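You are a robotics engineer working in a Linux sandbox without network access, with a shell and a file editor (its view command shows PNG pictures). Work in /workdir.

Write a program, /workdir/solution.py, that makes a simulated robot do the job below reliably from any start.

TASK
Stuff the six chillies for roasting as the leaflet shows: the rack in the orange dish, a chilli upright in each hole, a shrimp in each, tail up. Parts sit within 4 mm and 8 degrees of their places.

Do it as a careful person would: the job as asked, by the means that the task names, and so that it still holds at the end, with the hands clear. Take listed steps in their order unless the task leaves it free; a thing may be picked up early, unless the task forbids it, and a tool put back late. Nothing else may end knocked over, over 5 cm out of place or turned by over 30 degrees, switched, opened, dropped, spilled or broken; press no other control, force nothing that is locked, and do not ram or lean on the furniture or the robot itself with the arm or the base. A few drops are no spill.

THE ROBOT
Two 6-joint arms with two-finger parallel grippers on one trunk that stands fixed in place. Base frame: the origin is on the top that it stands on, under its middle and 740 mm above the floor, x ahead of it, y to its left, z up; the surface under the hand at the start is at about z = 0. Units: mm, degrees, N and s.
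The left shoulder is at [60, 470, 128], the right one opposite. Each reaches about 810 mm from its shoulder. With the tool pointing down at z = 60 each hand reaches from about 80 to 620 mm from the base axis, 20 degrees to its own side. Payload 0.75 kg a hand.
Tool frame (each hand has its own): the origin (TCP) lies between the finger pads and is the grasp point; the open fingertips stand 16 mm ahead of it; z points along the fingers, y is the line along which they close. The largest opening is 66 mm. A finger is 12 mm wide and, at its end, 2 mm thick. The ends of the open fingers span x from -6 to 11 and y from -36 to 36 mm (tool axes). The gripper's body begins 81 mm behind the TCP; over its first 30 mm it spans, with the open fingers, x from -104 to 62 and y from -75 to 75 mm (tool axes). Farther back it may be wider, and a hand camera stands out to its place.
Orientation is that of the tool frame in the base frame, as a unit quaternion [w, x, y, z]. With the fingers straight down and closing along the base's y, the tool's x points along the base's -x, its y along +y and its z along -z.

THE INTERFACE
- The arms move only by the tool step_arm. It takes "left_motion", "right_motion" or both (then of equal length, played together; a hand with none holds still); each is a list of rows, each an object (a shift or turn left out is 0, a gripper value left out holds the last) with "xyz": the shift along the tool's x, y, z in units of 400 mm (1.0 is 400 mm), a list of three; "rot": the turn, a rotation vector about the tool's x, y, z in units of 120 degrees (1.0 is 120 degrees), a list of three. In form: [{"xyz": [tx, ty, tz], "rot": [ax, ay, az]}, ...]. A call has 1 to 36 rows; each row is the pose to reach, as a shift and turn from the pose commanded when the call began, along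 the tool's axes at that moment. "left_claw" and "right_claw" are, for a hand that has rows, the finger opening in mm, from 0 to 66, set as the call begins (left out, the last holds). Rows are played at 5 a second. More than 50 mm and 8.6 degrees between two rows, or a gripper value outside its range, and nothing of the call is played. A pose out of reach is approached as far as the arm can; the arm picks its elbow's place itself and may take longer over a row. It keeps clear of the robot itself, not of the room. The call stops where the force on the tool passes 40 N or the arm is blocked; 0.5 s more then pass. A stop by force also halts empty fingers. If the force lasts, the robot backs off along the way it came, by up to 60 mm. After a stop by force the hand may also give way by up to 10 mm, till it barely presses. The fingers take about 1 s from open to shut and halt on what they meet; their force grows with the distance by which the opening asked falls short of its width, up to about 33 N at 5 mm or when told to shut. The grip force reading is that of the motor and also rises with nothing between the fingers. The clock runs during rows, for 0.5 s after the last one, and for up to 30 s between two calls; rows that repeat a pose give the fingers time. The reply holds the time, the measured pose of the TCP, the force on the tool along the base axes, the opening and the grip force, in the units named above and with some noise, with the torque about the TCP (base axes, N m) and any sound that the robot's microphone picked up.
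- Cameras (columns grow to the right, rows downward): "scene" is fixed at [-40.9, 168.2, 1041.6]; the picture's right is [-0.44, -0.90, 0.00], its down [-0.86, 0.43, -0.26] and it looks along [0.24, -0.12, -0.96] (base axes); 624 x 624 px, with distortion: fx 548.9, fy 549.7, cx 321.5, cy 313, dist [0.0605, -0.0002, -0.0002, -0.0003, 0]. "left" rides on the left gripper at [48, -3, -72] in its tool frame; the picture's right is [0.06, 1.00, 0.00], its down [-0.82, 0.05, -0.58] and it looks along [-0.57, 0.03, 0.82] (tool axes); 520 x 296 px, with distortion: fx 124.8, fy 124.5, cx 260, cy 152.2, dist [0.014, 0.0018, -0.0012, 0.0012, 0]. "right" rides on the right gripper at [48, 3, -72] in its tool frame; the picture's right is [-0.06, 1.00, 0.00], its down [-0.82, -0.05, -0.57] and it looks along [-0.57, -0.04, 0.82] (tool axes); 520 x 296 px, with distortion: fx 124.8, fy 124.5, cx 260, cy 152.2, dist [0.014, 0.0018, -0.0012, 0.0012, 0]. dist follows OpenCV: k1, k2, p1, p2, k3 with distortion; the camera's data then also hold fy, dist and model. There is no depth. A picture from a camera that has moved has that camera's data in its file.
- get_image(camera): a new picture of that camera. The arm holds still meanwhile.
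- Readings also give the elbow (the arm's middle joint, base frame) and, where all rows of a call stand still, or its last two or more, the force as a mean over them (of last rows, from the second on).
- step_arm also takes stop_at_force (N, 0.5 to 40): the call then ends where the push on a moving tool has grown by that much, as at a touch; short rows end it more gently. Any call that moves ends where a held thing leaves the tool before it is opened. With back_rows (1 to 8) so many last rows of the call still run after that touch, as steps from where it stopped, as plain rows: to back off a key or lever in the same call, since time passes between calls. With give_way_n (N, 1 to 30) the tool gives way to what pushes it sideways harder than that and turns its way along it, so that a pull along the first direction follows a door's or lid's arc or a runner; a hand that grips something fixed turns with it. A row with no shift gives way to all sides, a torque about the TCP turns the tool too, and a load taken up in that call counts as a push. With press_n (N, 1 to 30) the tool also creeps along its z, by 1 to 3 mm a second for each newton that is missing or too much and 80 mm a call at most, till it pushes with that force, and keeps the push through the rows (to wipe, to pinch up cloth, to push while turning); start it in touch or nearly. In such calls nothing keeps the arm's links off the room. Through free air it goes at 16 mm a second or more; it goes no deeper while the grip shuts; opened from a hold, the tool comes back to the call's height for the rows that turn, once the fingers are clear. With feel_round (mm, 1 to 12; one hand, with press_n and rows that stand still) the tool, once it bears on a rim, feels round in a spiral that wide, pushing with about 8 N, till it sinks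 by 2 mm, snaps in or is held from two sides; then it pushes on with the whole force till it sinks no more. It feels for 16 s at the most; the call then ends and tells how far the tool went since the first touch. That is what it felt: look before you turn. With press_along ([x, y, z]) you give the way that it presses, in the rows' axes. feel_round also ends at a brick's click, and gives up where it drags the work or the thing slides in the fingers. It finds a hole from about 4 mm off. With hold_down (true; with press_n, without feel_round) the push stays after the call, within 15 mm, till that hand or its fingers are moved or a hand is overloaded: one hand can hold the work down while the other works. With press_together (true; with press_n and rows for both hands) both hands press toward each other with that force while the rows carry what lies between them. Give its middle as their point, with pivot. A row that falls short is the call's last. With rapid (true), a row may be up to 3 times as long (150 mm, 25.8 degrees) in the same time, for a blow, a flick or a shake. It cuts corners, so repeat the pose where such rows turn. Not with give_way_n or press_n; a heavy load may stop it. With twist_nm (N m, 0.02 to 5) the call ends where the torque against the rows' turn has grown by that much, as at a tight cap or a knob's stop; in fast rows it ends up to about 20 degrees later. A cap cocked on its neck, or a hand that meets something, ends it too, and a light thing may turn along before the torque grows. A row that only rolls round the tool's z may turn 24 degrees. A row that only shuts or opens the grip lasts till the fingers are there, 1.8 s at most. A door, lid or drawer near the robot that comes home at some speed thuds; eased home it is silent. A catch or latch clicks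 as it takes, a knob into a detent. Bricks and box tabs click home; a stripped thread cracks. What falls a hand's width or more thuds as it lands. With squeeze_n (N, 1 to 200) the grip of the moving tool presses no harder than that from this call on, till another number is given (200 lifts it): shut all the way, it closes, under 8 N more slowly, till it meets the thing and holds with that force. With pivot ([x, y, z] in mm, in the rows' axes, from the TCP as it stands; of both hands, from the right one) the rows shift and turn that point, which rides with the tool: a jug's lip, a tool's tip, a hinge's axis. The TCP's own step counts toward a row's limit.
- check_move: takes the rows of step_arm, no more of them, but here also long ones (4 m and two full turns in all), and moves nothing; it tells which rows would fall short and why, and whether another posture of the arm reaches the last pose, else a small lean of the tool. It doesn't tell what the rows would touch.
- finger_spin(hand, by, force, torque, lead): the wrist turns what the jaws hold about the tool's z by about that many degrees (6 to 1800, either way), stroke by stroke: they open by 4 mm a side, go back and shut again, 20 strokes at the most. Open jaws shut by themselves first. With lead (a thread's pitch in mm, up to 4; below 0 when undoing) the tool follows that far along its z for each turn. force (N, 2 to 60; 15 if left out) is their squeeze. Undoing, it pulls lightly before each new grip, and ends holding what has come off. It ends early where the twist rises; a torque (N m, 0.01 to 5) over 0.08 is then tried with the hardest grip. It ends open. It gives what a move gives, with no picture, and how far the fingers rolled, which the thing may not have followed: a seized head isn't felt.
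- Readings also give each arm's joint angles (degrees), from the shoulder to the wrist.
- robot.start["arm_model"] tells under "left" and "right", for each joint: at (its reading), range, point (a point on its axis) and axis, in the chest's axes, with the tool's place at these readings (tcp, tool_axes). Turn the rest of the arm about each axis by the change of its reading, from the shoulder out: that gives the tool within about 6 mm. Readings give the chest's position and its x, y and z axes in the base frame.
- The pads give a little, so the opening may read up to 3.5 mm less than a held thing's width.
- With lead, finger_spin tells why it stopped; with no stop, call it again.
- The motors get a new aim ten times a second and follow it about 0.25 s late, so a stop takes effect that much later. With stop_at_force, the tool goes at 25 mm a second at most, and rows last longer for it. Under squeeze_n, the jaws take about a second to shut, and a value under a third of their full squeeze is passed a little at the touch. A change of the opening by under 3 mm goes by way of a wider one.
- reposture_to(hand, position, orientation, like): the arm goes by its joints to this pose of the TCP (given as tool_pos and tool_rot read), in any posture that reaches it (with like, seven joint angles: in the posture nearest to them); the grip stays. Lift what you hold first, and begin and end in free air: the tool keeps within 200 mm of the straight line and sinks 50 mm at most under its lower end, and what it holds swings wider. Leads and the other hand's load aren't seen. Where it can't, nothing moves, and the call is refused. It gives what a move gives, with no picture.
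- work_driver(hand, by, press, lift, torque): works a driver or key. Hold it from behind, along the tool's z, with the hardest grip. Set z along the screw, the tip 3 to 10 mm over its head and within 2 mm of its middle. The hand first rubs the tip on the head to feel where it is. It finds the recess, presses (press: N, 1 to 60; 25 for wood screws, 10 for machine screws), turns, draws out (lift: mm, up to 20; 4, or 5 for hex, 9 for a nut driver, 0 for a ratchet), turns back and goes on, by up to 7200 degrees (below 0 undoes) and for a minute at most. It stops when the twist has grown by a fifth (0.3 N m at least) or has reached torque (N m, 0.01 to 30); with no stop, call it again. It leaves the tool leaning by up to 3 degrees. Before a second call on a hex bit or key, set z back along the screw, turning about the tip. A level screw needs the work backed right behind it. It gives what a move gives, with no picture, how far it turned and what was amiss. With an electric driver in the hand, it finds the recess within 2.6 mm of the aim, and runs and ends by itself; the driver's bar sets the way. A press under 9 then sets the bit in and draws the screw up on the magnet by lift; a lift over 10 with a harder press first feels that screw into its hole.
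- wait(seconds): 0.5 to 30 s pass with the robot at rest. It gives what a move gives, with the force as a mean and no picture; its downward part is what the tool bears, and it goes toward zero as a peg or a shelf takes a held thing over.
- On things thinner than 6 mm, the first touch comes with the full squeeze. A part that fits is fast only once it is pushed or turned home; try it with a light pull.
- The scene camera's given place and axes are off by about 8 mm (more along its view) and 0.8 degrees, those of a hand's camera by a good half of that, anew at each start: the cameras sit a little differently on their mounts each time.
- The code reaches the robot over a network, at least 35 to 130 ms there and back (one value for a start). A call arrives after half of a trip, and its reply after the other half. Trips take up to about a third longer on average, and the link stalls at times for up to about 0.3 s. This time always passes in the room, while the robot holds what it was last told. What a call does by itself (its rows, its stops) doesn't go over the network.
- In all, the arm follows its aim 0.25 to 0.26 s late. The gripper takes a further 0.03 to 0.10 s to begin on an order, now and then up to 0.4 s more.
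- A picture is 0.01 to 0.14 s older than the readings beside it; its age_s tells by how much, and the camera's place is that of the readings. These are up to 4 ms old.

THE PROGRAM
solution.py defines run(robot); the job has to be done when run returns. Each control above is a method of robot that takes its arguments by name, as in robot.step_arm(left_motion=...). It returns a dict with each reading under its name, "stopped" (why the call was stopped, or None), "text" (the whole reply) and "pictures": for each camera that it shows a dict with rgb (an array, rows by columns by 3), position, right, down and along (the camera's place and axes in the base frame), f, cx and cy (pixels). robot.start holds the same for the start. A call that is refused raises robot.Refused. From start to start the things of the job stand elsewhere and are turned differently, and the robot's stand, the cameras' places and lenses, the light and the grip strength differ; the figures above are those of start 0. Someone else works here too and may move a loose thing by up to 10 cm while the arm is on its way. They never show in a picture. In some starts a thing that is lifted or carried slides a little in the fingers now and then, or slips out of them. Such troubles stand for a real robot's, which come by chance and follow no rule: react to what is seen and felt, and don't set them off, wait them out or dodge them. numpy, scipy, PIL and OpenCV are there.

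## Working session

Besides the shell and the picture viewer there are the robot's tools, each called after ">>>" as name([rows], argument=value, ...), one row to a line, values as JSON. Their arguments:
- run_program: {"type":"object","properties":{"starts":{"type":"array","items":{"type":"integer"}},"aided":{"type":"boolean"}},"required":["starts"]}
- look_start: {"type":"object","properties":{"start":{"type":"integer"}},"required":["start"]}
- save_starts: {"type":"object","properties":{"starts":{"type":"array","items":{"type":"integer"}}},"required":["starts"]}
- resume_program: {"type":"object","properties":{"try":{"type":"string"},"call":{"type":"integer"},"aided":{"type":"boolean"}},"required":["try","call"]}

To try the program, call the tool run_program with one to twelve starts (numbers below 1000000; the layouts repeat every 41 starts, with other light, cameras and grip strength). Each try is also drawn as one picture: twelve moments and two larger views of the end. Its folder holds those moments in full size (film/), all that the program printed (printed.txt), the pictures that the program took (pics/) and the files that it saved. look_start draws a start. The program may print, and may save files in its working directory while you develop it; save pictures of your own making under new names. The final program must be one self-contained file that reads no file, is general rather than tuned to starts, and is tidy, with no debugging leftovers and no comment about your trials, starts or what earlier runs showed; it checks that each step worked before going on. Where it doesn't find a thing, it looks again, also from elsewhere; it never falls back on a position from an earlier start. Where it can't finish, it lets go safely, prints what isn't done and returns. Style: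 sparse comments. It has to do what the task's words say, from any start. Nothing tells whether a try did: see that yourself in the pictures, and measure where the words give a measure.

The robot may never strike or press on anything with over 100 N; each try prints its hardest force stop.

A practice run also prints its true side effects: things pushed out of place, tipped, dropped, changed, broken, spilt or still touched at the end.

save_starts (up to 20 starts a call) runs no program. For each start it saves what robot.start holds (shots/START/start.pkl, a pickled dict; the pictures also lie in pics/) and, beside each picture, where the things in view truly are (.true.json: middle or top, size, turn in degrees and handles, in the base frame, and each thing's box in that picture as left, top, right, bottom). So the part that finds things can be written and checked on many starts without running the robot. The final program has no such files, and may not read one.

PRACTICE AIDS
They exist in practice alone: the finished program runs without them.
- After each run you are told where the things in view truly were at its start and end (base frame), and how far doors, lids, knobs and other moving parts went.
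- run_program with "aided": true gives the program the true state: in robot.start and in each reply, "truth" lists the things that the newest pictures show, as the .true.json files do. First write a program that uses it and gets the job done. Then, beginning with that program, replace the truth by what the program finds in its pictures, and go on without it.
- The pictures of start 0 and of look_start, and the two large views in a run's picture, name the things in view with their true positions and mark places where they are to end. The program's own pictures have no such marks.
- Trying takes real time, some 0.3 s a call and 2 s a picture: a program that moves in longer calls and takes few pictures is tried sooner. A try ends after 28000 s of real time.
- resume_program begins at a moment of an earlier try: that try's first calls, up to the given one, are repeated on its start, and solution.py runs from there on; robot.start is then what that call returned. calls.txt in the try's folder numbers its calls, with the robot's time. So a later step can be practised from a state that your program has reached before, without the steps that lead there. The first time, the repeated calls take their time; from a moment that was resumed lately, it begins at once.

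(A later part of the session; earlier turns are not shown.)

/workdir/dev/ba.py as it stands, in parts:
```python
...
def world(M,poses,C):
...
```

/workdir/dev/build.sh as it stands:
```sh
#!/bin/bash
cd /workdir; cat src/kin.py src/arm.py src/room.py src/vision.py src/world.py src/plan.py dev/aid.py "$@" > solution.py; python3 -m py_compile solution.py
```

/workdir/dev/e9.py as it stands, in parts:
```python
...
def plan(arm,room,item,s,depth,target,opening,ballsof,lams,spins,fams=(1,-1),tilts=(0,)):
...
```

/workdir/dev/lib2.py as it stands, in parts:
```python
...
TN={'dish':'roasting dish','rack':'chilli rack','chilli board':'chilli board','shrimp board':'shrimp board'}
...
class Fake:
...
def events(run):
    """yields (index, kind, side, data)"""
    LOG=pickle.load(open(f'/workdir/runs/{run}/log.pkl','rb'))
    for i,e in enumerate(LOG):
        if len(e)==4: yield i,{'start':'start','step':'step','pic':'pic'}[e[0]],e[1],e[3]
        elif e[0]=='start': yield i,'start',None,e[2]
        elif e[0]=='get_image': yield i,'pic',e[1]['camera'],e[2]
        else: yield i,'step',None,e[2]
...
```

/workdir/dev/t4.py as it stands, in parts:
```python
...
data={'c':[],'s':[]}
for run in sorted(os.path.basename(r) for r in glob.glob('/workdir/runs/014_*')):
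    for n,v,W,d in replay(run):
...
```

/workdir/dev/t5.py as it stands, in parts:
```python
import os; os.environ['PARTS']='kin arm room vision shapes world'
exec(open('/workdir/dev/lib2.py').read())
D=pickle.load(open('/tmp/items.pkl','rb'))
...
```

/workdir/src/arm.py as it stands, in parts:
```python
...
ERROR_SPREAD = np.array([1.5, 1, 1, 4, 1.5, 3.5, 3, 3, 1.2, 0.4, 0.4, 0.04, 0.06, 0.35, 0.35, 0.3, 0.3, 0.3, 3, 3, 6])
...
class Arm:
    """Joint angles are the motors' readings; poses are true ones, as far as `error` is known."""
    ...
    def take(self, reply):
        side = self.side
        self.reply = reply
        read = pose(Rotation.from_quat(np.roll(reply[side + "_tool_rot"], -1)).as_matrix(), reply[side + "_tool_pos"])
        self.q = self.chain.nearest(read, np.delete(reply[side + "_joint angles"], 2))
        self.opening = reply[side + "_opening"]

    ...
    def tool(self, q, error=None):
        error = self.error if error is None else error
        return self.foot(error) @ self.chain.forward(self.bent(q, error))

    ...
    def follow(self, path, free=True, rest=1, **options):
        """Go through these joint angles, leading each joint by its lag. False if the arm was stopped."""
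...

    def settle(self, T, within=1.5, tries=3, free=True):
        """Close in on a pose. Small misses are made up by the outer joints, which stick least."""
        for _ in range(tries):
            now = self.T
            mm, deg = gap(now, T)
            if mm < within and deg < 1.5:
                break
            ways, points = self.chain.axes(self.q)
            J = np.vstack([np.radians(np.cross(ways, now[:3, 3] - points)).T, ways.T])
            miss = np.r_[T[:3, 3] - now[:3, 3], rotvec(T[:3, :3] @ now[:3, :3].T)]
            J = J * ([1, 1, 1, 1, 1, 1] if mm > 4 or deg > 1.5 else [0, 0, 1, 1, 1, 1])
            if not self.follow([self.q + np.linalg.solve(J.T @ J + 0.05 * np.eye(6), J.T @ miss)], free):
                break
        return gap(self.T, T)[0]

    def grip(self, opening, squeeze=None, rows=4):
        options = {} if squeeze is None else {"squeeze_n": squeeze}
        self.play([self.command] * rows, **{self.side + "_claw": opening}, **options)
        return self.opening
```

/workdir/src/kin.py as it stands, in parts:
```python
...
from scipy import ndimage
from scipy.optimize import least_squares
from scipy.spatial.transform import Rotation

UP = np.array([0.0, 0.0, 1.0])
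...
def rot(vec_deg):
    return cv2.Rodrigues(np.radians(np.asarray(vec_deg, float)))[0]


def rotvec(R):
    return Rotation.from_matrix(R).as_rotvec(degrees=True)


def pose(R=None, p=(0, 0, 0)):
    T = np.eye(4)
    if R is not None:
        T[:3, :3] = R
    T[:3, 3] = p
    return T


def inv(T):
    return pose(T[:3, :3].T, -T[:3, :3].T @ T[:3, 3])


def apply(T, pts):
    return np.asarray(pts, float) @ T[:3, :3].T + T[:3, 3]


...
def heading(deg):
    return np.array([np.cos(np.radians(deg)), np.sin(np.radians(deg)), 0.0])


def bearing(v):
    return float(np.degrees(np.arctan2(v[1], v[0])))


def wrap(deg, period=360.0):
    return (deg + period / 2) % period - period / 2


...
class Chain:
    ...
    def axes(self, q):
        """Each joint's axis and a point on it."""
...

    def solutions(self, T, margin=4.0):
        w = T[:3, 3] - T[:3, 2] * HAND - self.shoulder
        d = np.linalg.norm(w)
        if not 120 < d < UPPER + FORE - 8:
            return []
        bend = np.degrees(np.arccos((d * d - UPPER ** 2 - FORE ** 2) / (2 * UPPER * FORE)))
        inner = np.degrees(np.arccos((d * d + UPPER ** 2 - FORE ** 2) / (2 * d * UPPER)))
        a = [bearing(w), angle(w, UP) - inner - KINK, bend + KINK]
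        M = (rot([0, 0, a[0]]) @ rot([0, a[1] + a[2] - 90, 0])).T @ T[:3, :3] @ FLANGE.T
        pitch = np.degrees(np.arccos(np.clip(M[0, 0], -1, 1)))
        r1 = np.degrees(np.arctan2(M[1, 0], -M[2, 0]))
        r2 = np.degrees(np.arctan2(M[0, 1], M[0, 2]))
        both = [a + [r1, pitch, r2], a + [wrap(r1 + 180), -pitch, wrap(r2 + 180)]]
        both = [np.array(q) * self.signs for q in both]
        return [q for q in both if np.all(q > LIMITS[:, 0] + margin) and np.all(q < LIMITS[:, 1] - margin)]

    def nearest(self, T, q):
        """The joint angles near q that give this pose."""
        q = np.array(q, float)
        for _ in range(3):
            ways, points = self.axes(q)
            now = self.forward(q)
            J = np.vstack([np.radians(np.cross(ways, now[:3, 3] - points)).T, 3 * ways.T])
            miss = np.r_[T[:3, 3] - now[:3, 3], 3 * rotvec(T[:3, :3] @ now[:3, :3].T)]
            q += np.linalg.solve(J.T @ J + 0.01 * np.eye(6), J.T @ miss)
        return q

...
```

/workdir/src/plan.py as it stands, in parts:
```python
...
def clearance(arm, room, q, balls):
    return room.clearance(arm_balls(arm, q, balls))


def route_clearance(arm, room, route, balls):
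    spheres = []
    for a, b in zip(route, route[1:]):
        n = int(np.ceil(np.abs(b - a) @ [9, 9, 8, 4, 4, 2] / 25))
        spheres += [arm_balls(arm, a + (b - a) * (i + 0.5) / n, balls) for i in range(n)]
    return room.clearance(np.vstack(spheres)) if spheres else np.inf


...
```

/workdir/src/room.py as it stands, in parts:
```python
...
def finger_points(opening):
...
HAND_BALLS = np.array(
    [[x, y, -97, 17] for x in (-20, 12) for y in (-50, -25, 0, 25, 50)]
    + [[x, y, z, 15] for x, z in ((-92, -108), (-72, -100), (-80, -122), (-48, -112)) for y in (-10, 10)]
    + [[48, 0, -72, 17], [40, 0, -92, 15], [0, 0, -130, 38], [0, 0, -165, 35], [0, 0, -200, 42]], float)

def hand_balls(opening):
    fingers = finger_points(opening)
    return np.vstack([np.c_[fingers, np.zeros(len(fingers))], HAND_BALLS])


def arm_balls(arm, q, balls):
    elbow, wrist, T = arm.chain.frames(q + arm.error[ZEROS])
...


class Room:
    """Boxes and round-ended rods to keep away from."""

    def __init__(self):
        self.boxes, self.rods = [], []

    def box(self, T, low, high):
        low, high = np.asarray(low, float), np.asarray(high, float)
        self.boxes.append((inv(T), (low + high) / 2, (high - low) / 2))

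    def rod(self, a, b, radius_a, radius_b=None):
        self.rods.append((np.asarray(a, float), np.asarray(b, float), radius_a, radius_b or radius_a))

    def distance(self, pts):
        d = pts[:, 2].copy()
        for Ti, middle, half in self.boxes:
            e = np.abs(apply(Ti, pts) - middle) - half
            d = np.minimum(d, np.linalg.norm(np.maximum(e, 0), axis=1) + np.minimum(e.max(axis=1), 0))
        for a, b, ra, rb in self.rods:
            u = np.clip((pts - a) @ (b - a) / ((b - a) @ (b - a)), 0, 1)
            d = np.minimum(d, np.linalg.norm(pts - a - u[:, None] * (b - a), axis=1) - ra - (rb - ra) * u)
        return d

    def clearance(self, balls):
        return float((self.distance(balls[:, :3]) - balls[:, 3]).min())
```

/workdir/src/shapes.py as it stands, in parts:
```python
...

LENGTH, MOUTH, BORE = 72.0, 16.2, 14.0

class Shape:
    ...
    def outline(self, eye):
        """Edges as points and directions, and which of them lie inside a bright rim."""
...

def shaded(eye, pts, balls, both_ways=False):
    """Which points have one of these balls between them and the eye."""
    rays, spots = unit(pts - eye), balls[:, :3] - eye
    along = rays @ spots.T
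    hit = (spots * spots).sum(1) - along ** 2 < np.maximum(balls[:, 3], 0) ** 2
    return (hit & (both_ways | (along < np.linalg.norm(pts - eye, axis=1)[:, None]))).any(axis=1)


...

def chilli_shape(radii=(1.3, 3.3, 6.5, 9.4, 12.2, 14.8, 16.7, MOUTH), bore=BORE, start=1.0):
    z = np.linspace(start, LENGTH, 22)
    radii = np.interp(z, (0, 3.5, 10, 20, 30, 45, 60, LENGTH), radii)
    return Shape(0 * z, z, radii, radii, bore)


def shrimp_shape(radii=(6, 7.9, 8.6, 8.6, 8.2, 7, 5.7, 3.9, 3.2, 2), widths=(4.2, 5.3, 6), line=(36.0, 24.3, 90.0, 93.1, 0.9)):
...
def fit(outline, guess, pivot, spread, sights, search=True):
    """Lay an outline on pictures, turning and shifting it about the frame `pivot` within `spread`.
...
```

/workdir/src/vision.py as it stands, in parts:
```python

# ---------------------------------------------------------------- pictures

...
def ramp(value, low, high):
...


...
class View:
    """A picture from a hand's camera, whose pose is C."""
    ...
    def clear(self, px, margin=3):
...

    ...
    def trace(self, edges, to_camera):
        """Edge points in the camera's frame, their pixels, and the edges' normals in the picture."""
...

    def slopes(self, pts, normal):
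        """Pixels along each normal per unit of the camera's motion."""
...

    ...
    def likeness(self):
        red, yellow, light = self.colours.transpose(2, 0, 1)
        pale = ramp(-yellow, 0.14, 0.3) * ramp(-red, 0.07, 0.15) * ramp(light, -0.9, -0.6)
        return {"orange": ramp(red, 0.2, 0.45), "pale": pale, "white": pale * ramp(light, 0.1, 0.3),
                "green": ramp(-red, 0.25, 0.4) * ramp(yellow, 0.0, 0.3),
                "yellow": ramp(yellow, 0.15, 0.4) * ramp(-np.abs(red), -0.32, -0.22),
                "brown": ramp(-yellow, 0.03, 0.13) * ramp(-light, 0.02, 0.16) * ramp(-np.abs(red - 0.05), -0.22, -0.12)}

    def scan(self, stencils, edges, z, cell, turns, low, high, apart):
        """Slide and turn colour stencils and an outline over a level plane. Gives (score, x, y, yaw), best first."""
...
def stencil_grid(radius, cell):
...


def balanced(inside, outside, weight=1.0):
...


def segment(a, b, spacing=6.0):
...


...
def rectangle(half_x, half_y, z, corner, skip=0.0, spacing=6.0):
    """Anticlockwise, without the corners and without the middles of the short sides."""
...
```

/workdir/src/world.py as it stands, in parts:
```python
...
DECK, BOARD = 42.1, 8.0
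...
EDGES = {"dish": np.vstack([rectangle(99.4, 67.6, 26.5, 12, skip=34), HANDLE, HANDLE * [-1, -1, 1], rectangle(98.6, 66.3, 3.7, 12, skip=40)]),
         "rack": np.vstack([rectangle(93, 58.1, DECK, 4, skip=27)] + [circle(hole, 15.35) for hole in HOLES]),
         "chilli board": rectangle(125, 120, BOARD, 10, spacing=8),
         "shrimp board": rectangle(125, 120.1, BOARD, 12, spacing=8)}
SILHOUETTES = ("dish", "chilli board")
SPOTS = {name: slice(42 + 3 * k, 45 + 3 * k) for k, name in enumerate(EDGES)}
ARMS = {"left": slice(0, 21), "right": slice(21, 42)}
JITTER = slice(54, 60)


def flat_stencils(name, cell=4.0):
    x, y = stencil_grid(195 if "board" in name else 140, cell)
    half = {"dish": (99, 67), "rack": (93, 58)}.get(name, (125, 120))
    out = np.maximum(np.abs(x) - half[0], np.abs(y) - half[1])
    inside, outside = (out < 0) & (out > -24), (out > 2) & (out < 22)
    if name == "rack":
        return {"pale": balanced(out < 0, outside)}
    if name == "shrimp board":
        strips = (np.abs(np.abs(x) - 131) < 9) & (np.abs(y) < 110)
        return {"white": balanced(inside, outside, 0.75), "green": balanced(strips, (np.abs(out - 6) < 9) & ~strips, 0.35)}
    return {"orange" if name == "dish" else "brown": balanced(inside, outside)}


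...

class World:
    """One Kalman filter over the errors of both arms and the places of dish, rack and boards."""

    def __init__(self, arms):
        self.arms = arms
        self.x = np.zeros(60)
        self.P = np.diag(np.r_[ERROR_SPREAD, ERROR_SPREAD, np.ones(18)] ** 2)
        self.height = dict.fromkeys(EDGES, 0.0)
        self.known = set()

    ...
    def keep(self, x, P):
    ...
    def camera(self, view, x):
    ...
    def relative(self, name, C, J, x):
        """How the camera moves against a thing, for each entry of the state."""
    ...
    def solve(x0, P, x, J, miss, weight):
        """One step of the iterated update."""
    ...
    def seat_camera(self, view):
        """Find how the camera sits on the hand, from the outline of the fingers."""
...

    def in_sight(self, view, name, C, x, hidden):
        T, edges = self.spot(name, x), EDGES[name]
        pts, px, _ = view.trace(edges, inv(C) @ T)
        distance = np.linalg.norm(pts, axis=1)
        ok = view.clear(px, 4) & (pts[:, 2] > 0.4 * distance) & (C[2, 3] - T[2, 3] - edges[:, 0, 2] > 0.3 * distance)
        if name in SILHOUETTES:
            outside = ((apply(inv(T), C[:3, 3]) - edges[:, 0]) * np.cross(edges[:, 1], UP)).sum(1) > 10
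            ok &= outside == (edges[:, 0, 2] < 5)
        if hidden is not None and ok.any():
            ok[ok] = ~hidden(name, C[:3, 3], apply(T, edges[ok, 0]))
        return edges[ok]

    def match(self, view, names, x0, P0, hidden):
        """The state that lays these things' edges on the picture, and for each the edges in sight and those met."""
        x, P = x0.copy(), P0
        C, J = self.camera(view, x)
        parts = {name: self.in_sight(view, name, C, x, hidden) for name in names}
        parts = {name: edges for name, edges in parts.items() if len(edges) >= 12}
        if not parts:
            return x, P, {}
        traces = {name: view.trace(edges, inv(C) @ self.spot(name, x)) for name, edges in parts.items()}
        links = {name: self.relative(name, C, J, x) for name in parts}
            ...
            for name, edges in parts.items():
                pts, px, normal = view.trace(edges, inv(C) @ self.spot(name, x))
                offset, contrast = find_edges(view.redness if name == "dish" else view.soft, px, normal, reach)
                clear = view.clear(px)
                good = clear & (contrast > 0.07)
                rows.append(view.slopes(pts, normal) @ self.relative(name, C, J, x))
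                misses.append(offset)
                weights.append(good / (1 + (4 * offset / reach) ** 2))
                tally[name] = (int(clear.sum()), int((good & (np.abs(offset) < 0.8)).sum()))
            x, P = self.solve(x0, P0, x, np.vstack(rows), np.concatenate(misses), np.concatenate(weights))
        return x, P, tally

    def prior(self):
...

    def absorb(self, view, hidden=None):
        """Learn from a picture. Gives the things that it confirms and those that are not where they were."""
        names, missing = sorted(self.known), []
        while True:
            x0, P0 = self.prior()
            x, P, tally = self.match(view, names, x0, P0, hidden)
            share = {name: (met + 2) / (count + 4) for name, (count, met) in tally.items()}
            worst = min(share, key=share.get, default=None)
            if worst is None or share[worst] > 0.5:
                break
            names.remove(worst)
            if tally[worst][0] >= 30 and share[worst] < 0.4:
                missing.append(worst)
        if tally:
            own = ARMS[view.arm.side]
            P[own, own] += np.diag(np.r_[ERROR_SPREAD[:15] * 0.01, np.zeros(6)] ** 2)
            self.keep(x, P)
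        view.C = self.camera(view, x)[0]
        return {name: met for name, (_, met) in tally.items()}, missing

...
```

```bash
cd /workdir; python3 - <<'E'
s=open('src/shapes.py').read()
s=s.replace("LENGTH, MOUTH, BORE = 72.0, 16.2, 14.0","LENGTH, MOUTH, BORE = 72.0, 16.0, 13.7").replace("(1.3, 3.3, 6.5, 9.4, 12.2, 14.8, 16.7, MOUTH)","(1.1, 3.1, 6.4, 9.3, 12.2, 14.9, 16.9, MOUTH)")
a=s.index("def shaded("); b=s.index("def chilli_shape")
moved=s[a:b]; s=s[:a]+s[b:]
open('src/shapes.py','w').write(s)

s=open('src/room.py').read()
s=s[:s.index("class Room:")]+moved+'''class Room:
    """Boxes and balls that stand in the way of a hand or of a line of sight."""

    def __init__(self):
        self.boxes, self.balls = [], np.zeros((0, 4))

    def box(self, T, low, high):
        low, high = np.asarray(low, float), np.asarray(high, float)
        self.boxes.append((inv(T), (low + high) / 2, (high - low) / 2))

    def add(self, balls):
        self.balls = np.vstack([self.balls, balls])

    def gaps(self, balls):
        pts = balls[:, :3]
        d = pts[:, 2].copy()
        for Ti, middle, half in self.boxes:
            e = np.abs(apply(Ti, pts) - middle) - half
            d = np.minimum(d, np.linalg.norm(np.maximum(e, 0), axis=1) + np.minimum(e.max(axis=1), 0))
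        if len(self.balls):
            d = np.minimum(d, (cdist(pts, self.balls[:, :3]) - self.balls[:, 3]).min(axis=1))
        return d - balls[:, 3]

    def hides(self, eye, pts):
        hidden = shaded(eye, pts, self.balls + [0, 0, 0, 2])
        for Ti, middle, half in self.boxes:
            start = apply(Ti, eye) - middle
            ray = apply(Ti, pts) - middle - start + 1e-9
            a, b = (-half - start) / ray, (half - start) / ray
            enter, leave = np.minimum(a, b).max(axis=1), np.maximum(a, b).min(axis=1)
            hidden |= (enter < leave) & (enter > 0) & (enter < 1)
        return hidden
'''
s=s.replace('''def hand_balls(opening):
    fingers = finger_points(opening)
    return np.vstack([np.c_[fingers, np.zeros(len(fingers))], HAND_BALLS])
''','''FINGERS = len(finger_points(0))


def hand_balls(opening):
    return np.vstack([np.c_[finger_points(opening), np.zeros(FINGERS)], HAND_BALLS])
''')
open('src/room.py','w').write(s)

s=open('src/kin.py').read()
s=s.replace("from scipy.optimize import least_squares\n","from scipy.spatial.distance import cdist\n")
a=s.index("    def solutions("); b=s.index("    def nearest(")
s=s[:a]+s[b:]
open('src/kin.py','w').write(s)

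s=open('src/plan.py').read()
s=s.replace("return room.clearance(arm_balls(arm, q, balls))","return room.gaps(arm_balls(arm, q, balls)).min()").replace("return room.clearance(np.vstack(spheres)) if","return room.gaps(np.vstack(spheres)).min() if")
open('src/plan.py','w').write(s)

s=open('src/arm.py').read()
a=s.index("    def settle("); b=s.index("    def grip(")
s=s[:a]+'''    def settle(self, T, within=1.5, point=(0, 0, 0), tries=3):
        """Close in on a pose, judged at a point of the tool. Small misses are made up by the outer joints, which stick least."""
        def miss():
            now = self.T
            return np.r_[apply(T, point) - apply(now, point), rotvec(T[:3, :3] @ now[:3, :3].T)]

        for _ in range(tries):
            mm, deg = np.linalg.norm(miss().reshape(2, 3), axis=1)
            if mm < within and deg < 1.5:
                break
            ways, points = self.chain.axes(self.q)
            J = np.vstack([np.radians(np.cross(ways, apply(self.T, point) - points)).T, ways.T])
            J = J * ([1, 1, 1, 1, 1, 1] if mm > 4 or deg > 1.5 else [0, 0, 1, 1, 1, 1])
            if not self.follow([self.q + np.linalg.solve(J.T @ J + 0.05 * np.eye(6), J.T @ miss())]):
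                break
        return miss()[:3]

'''+s[b:]
open('src/arm.py','w').write(s)

s=open('src/world.py').read()
s=s.replace('''         "shrimp board": rectangle(125, 120.1, BOARD, 12, spacing=8)}''','''         "shrimp board": rectangle(125, 120.1, BOARD, 12, spacing=8),
         "leaflet": np.vstack([segment([-205, 0, 0], [205, 0, 0], 12), segment([210, 2, 6], [210, 45, 124], 10),
                               segment([-210, 45, 124], [-210, 2, 6], 10)])}''')
s=s.replace("JITTER = slice(54, 60)","JITTER = slice(-6, None)")
s=s.replace('''        self.x = np.zeros(60)
        self.P = np.diag(np.r_[ERROR_SPREAD, ERROR_SPREAD, np.ones(18)] ** 2)
''','''        self.P = np.diag(np.r_[ERROR_SPREAD, ERROR_SPREAD, np.ones(3 * len(EDGES) + 6)] ** 2)
        self.x = np.zeros(len(self.P))
''')
a=s.index("def flat_stencils"); b=s.index("class World:")
s=s[:a]+'''def flat_stencils(name, cell):
    x, y = stencil_grid({"dish": 140, "rack": 140, "leaflet": 240}.get(name, 195), cell)
    half = {"dish": (99, 67), "rack": (93, 58)}.get(name, (125, 120))
    out = np.maximum(np.abs(x) - half[0], np.abs(y) - half[1])
    inside, outside = (out < 0) & (out > -24), (out > 2) & (out < 22)
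    if name == "leaflet":
        band = np.abs(y) < 16
        return {"pale": balanced(band & (y > 0) & (np.abs(x) < 210), band & ((y < 0) | (np.abs(x) > 216)))}
    if name == "rack":
        return {"pale": balanced(out < 0, outside)}
    if name == "shrimp board":
        strips = (np.abs(np.abs(x) - 131) < 9) & (np.abs(y) < 110)
        return {"white": balanced(inside, outside, 0.75), "green": balanced(strips, (np.abs(out - 6) < 9) & ~strips, 0.35)}
    return {"orange" if name == "dish" else "brown": balanced(inside, outside)}


def flat_guesses(view, name, lift=0.0, cell=4.0):
    z = EDGES[name][0, 0, 2]
    top = EDGES[name][np.abs(EDGES[name][:, 0, 2] - z) < 3]
    turns = range(-120, -59, 3) if name == "leaflet" else range(0, 180, 5)
    return view.scan(flat_stencils(name, cell), top, z + lift, cell, turns, (0, -660), (680, 660), 60)


'''+s[b:]
a=s.index("    def in_sight(")
s=s[:a]+'''    def in_sight(self, view, name, C, x, cover):
        T, edges = self.spot(name, x), EDGES[name]
        pts, px, _ = view.trace(edges, inv(C) @ T)
        distance = np.linalg.norm(pts, axis=1)
        ok = view.clear(px, 4) & (pts[:, 2] > 0.4 * distance) & (C[2, 3] - T[2, 3] - edges[:, 0, 2] > 0.3 * distance)
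        if name in SILHOUETTES:
            outside = ((apply(inv(T), C[:3, 3]) - edges[:, 0]) * np.cross(edges[:, 1], UP)).sum(1) > 10
            ok &= outside == (edges[:, 0, 2] < 5)
        if ok.any():
            ok[ok] = ~cover(name).hides(C[:3, 3], apply(T, edges[ok, 0]))
        return edges[ok]

'''+s[s.index("    def match("):]
s=s.replace("hidden=None","cover").replace("hidden","cover")
s=s.replace("tally[name] = (int(clear.sum()), int((good & (np.abs(offset) < 0.8)).sum()))","tally[name] = edges[clear], (good & (np.abs(offset) < 0.8))[clear]")
s=s.replace("and for each the edges in sight and those met.","and for each the edges in sight and which were met.")
a=s.index("    def absorb(")
s=s[:a]+'''    def absorb(self, view, cover):
        """Learn from a picture. Gives the things that it shows to be where they were thought."""
        names = sorted(self.known)
        while True:
            x, P, tally = self.match(view, names, *self.prior(), cover)
            share = {name: (met.sum() + 2) / (len(met) + 4) for name, (_, met) in tally.items()}
            worst = min(share, key=share.get, default=None)
            if worst is None or share[worst] > 0.5:
                break
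            names.remove(worst)
        if tally:
            own = ARMS[view.arm.side]
            P[own, own] += np.diag(np.r_[ERROR_SPREAD[:15] * 0.01, np.zeros(6)] ** 2)
            self.keep(x, P)
        view.C = self.camera(view, x)[0]
        return {name for name, (edges, met) in tally.items() if sides_met(edges, met) >= 2}

    def admit(self, view, name, guesses, cover):
        """Try these places for a thing and keep the one whose edges the picture bears out best."""
        spot, best = SPOTS[name], None
        for guess in guesses:
            x, P = self.prior()
            x[spot], P[spot], P[:, spot] = guess, 0, 0
            C, J = self.camera(view, x)
            pts, _, normal = view.trace(EDGES[name], inv(C) @ self.spot(name, x))
            rows = view.slopes(pts, normal) @ self.relative(name, C, J, x)
            link = np.eye(len(x))
            link[spot] = -np.linalg.lstsq(rows[:, spot], rows, rcond=None)[0]
            link[spot, spot] = 0
            P = link @ P @ link.T
            P[spot, spot] += np.diag([5, 5, 3.0]) ** 2
            x, P, tally = self.match(view, [name], x, P, cover)
            if tally:
                edges, met = tally[name]
                merit = met.sum() * met.mean()
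                if met.sum() >= 28 and met.mean() > 0.68 and sides_met(edges, met) >= 3 and (best is None or merit > best[0]):
                    best = (merit, x, P)
        if best is not None:
            self.keep(*best[1:])
            self.known.add(name)
            view.C = self.camera(view, self.x)[0]
        return best is not None

    def put_into(self, name, other, T):
        """Note that a thing now stands at T, in or on another."""
        link = np.eye(len(self.x))
        link[SPOTS[name]] = link[SPOTS[other]]
        self.P = link @ self.P @ link.T
        self.x[SPOTS[name]], self.height[name] = (T[0, 3], T[1, 3], bearing(T[:3, 0])), T[2, 3]
        self.known.add(name)
'''
s=s.replace('''class World:''','''def sides_met(edges, met):
    """In how many of the four directions edges were met; two that only face each other count as one."""
    ways = np.round(np.arctan2(edges[met, 1, 1], edges[met, 1, 0]) / (np.pi / 2)).astype(int) % 4
    seen = np.bincount(ways, minlength=4) >= 5
    return int(seen.sum()) if seen[::2].any() and seen[1::2].any() else int(seen.any())


class World:''')
open('src/world.py','w').write(s)

s=open('src/vision.py').read()
s=s.replace('''                "brown":''','''                "red": ramp(red, 0.08, 0.22),
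                "flesh": ramp(-np.abs(red + 0.11), -0.15, -0.08) * ramp(-np.abs(yellow + 0.24), -0.19, -0.12),
                "brown":''')
open('src/vision.py','w').write(s)
E
cat > src/food.py <<'E'


# -------------------------------------------------------------------- food

FLOOR = 4.0
SEAT_IN_CHILLI = 33.5
NECK = DECK


class Food:
    """A kind of thing to be stood in the holes: its shape, how it lies and how it is gripped."""

    def __init__(self, name, shape, middle, rests, hold, width, opening):
        self.name, self.shape, self.middle, self.rests = name, shape, np.array(middle, float), rests
        self.hold, self.width, self.opening = hold, width, opening
        self.board = name + " board"

    def lying(self, x, y, yaw, rest, ground):
        turn, height = self.rests[rest]
        R = rot([0, 0, yaw]) @ rot(turn)
        return pose(R, [x, y, ground + height] - R @ self.middle)

    def centre(self, T):
        return apply(T, self.middle)

    def guesses(self, view, low, high, cell=2.0):
        """Where such things seem to lie, as (score, x, y, yaw, rest), best first."""
        found = []
        for rest in range(len(self.rests)):
            T = self.lying(0, 0, 0, rest, 0)
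            x, y = stencil_grid(56, cell)
            centres = apply(T, self.shape.centres)
            out = np.hypot(x[..., None] - centres[:, 0], y[..., None] - centres[:, 1]) - self.shape.radii
            tail, out = out.argmin(axis=2) > 25, out.min(axis=2)
            inside, outside = out < 0, (out > 2) & (out < 10)
            if self.shape.bore:
                stencils = {"yellow": balanced(inside, outside)}
            else:
                stencils = {"flesh": balanced(inside & ~tail, outside, 0.65), "red": balanced(inside & tail, inside & ~tail, 0.35)}
            edges = self.shape.outline(apply(inv(T), 400 * UP))[0] @ T[:3, :3].T + [T[:3, 3], [0, 0, 0]]
            hits = view.scan(stencils, edges, self.rests[rest][1] + 0.7 * BOARD, cell, range(0, 360, 10), low, high, 30)
            found += [(*hit, rest) for hit in hits]
        return sorted(found, reverse=True)


CHILLI = Food("chilli", chilli_shape(), (0, 0, 36), [([0, 81, 0], 13.0)], pose(None, [0, 0, 60]), (28, 37), 52)
SHRIMP = Food("shrimp", shrimp_shape(), (18, 0, 32), [([-92, 0, 0], 8.3), ([92, 0, 0], 8.3)], pose(rot([0, 6, 0]), [0, 0, 37]), (12, 20), 36)
E
cat > dev/t7.py <<'E'
import os; os.environ['PARTS']='kin arm room vision shapes world food'
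exec(open('/workdir/dev/lib2.py').read())
cv2.setNumThreads(1)
runs=sorted(os.path.basename(r) for r in glob.glob('/workdir/runs/014_*'))[int(sys.argv[1])::2]
for run in runs:
    tr={}; items=[]
    for i,k,s,d in events(run):
        for t in d.get('truth',[]):
            tr.setdefault(t['name'],t)
            if t not in items: items.append(t)
    log=[]; n=0; res=[]
    def cover(name):
        r=Room()
        if name!='rack' and 'rack' in W.known: r.box(W.spot('rack'),[-93,-58,0],[93,58,42])
        return r
    for i,k,s,d in events(run):
        if k=='start': arms={s:Arm(Fake(d),s) for s in('left','right')}; W=World(arms.values())
        elif k=='step':
            for a in arms.values(): a.take(d)
        else:
            v=View(arms[s],d['pictures'][s]); W.seat_camera(v); ok=W.absorb(v,cover); n+=1; o=''.join(sorted(x[0] for x in ok))
            for name in ['shrimp board','dish','rack','chilli board','leaflet']:
                if name in W.known or (not W.known and name!='shrimp board'): continue
                g=flat_guesses(v,name)
                if not g: continue
                got=g[0][0]>0.36 and W.admit(v,name,[x[1:] for x in g[:3] if x[0]>0.36],cover)
                if g[0][0]>0.3: o+=f' {name[0]}{g[0][0]:.2f}{"+" if got else ""}'
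            log.append(o)
            if n in(4,5,9,13):
                F=SHRIMP if n<9 else CHILLI; c=np.array(tr[F.board]['centre'][:2]); t0=time.time()
                good=[];bad=[]
                for sc,x,y,yaw,rest in F.guesses(v,c-200,c+200)[:14]:
                    if sc<.2: break
                    T=F.lying(x,y,yaw,rest,8); T,cnt,sh=fit(F.shape.outline,T,pose(None,F.centre(T)),[1,1,6,3,3,.7],[(v,Room().hides)])
                    e=min(np.linalg.norm(F.centre(T)-t['centre']+np.r_[c-W.x[SPOTS[F.board]][:2],0]*(F.board in W.known)) for t in items if t['name'].endswith(F.name))
                    (good if e<4 else bad).append(f'{sc:.2f}/{sh:.2f}'.replace('0.',''))
                res.append(f'{F.name[0]}{n} '+' '.join(good)+' BAD '+' '.join(bad[:4]))
    print(run[4:],'|'.join(log))
    t=tr['chilli leaflet']; t['centre']=list(np.array(t['centre'])-96.5*heading(t['yaw']+90)); TN['leaflet']='chilli leaflet'
    print('    ',{n[0]:np.r_[W.x[SPOTS[n]][:2]-tr[TN[n]]['centre'][:2],wrap(W.x[SPOTS[n]][2]-tr[TN[n]]['yaw'],180)].round(1).tolist() for n in sorted(W.known)})
    if run in runs[:2]: print('\n'.join(res))
E
export OMP_NUM_THREADS=1 OPENBLAS_NUM_THREADS=1; time (python3 dev/t7.py 0 > /tmp/a & python3 dev/t7.py 1 > /tmp/b; wait); cat /tmp/a /tmp/b
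```

```text
start1  s0.62+ d0.45 r0.63+ l0.56|rs d0.61+ l0.54|r l0.74|s l0.48|drs l0.46|drs l0.55|s l0.41|drs l0.42|rs c0.51+ l0.60|drs l0.55|cr l0.69|cr l0.41|cdrs l0.50|drs l0.55|cr l0.52|cr l0.53
     {'c': [3.0, 0.1, -0.1], 'd': [3.9, 0.8, -0.4], 'r': [3.2, 0.4, -0.4], 's': [3.0, 0.2, 0.1]}
s4 70/1.00 70/1.00 69/99 69/1.00 68/1.00 65/1.00 BAD 44/50 43/56 43/51 43/52
s5 78/99 74/1.00 70/1.00 70/1.00 66/1.00 54/1.00 BAD 48/64 43/38 43/43 42/46
c9 62/65 52/56 50/61 47/48 BAD 56/60 52/64 34/32 30/44
c13 56/74 38/37 BAD 48/29 34/25 27/40
start15  s0.56+ d0.37 r0.62+ l0.63|rs d0.65+ l0.58|rs l0.67|s l0.50|drs l0.40|drs l0.52|s|rs l0.32|rs c0.52+ l0.59|cdrs l0.40|r l0.72|cr l0.44|drs l0.52|drs l0.50|c l0.49|cr l0.53
     {'c': [-0.1, 2.8, 0.2], 'd': [3.3, 4.0, 0.2], 'r': [2.5, 6.7, 0.9], 's': [6.1, 4.5, 0.8]}
s4 69/1.00 67/1.00 67/1.00 67/1.00 67/1.00 BAD 43/51 43/38 43/55 43/50
s5 79/1.00 78/1.00 75/1.00 68/1.00 67/99 60/1.00 BAD 47/61 44/59 43/30 43/38
c9 58/66 48/61 46/69 43/64 BAD 59/76 48/62 35/27 31/54
c13 38/35 BAD 40/57 39/47 38/45 31/34
start22  s0.65+ d0.47+ r0.56+ l0.64|drs l0.57|r l0.68|drs l0.46|drs l0.51|dr l0.60|rs l0.48|drs l0.53|drs c0.42+ l0.62|cdrs l0.61|r l0.73|c l0.33|cdrs l0.55|cdrs l0.60|cr l0.43|r l0.51
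     {'c': [1.4, 0.8, 1.1], 'd': [4.3, 1.4, 0.8], 'r': [3.9, 3.5, 1.1], 's': [8.2, 0.7, 0.5]}
start30  s0.88+ d0.43+ r0.68+ l0.66|drs l0.57|rs l0.81|s l0.69|drs l0.50|drs l0.64|rs l0.56|drs l0.51|rs c0.50+ l0.52|drs l0.69|rs l0.82|cr|cdrs l0.43|drs l0.51|cr l0.30|cdr l0.45
     {'c': [8.3, -0.5, -0.1], 'd': [6.5, 0.7, -0.5], 'r': [6.1, -0.2, 0.0], 's': [5.3, -0.7, 0.2]}
start5  s0.56+ d0.35 r0.71+ l0.74|rs d0.60+ l0.51|rs l0.91|s c0.31 l0.59|drs l0.38|drs l0.51|s l0.32|rs l0.39|rs c0.56+ l0.53|drs l0.53|r l0.87|cr l0.57|cdrs l0.55|drs l0.57|cr l0.44|dr l0.44
     {'c': [-0.0, 1.9, -0.0], 'd': [2.0, 2.3, 0.5], 'r': [2.4, 4.2, 0.2], 's': [5.0, 2.2, 0.8]}
start14  s0.71+ d0.84+ r0.36 l0.52|ds r0.56+ l0.51|rs l0.59|s l0.41|drs l0.58|drs l0.46|rs l0.39|drs l0.47|drs c0.54+ l0.55|cdrs l0.67|drs l0.54|cr l0.39|cdrs l0.45|drs l0.51|cr l0.44|cdr l0.53
     {'c': [4.5, -4.5, -0.4], 'd': [2.4, -3.8, -0.9], 'r': [1.6, -5.4, -0.5], 's': [-0.8, -3.0, -0.5]}
s4 70/1.00 69/1.00 68/97 68/1.00 62/1.00 57/1.00 BAD 44/51 44/46 43/56 43/46
s5 73/1.00 72/1.00 67/99 54/1.00 46/97 BAD 44/66 44/54 43/51 43/50
c9 58/45 56/75 51/47 51/82 BAD 53/72 43/59 34/48
c13 49/70 40/82 BAD 53/31 37/19 32/35 27/28
start18  s0.81+ d0.85+ r0.45+ l0.66|drs l0.66|rs l0.71|s l0.66|drs l0.55|drs l0.49|rs l0.52|drs l0.42|rs c0.43+ l0.57|cdrs l0.68|rs l0.73|c l0.33|cdrs l0.51|drs l0.48|cr l0.42|cdr l0.49
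     {'c': [-6.9, 2.7, 0.3], 'd': [-5.4, 3.7, 0.2], 'r': [-6.0, 3.6, 0.3], 's': [-5.1, 3.2, -0.3]}
s4 72/1.00 70/1.00 70/1.00 68/1.00 BAD 44/35 43/44 43/31 43/52
s5 80/1.00 75/1.00 74/1.00 69/1.00 60/1.00 60/99 44/39 BAD 50/69 48/63 46/48 45/35
c9 59/49 57/82 57/76 56/82 52/80 BAD 52/73 31/39 24/51
c13 53/65 45/84 44/80 39/77 BAD 52/36 33/39 30/28 28/43
start29  s0.54+ r0.75+ l0.51|rs d0.43 l0.65|rs l0.93|s l0.59|rs d0.74 l0.38|rs d0.64+ l0.54|s l0.36|rs l0.41|rs c0.53+ l0.48|drs l0.60|rs l0.92|cdr l0.60|drs l0.54|rs l0.63|cr l0.44|dr l0.52
     {'c': [6.0, 1.3, 0.1], 'd': [8.2, 2.3, 0.2], 'r': [7.3, 2.0, 0.1], 's': [7.8, 1.5, -0.3]}
start31  s0.70+ d0.32 r0.69+ l0.57|r l0.58|rs l0.72|rs d0.42 l0.54|rs d0.54+ l0.54|dr l0.56|rs l0.52|drs l0.46|drs l0.62|drs l0.61|rs l0.67| c0.48+|cdrs l0.58|drs l0.54| l0.49|r l0.48
     {'c': [0.6, 1.0, 0.3], 'd': [2.2, 2.1, -0.2], 'r': [1.4, 3.6, 1.0], 's': [3.5, 1.8, 1.0]}
start7  s0.86+ d0.86+ r0.45+ l0.63|drs l0.49|rs l0.58|rs l0.65|drs l0.42|dr l0.47|rs l0.64|drs l0.48|drs c0.50+ l0.53|cdrs l0.64|crs l0.54|c|cdrs l0.49|cdrs l0.47|cr l0.42|cdr l0.40
     {'c': [-4.8, 4.3, 0.5], 'd': [2.5, 3.8, 1.0], 'r': [2.2, 6.4, 1.0], 's': [6.8, 4.4, 1.0]}
real	1m10.107s
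user	2m13.170s
sys	0m0.779s
```

```bash
cd /workdir; ls; ls src dev; wc -l src/*.py; cat dev/build.sh
```

```text
__pycache__
dev
pics
runs
shots
solution.py
src
start0
v
dev:
005_start0.pkl
005_start3.pkl
005_start38.pkl
005_start9.pkl
aid.py
ba.py
ba2.pkl
ba2.py
ba2_state.pkl
brief.py
build.sh
cal.pkl
e1.py
e10.py
e2.py
e3.py
e4.py
e5.py
e6.py
e7.py
e8.py
e9.py
errG.pkl
errfit.py
errmodel.py
explore_base.py
finger.pkl
fingerfit.py
fric.py
leaf.pkl
lib.py
lib2.py
mock.py
mont.py
t.py
t1.py
t2.py
t3.py
t4.py
t5.py
t6.py
t7.py

src:
arm.py
food.py
kin.py
plan.py
room.py
shapes.py
vision.py
world.py
  184 src/arm.py
   47 src/food.py
  145 src/kin.py
   69 src/plan.py
   78 src/room.py
  113 src/shapes.py
  220 src/vision.py
  223 src/world.py
 1079 total
#!/bin/bash
cd /workdir; cat src/kin.py src/arm.py src/room.py src/vision.py src/world.py src/plan.py dev/aid.py "$@" > solution.py; python3 -m py_compile solution.py
```

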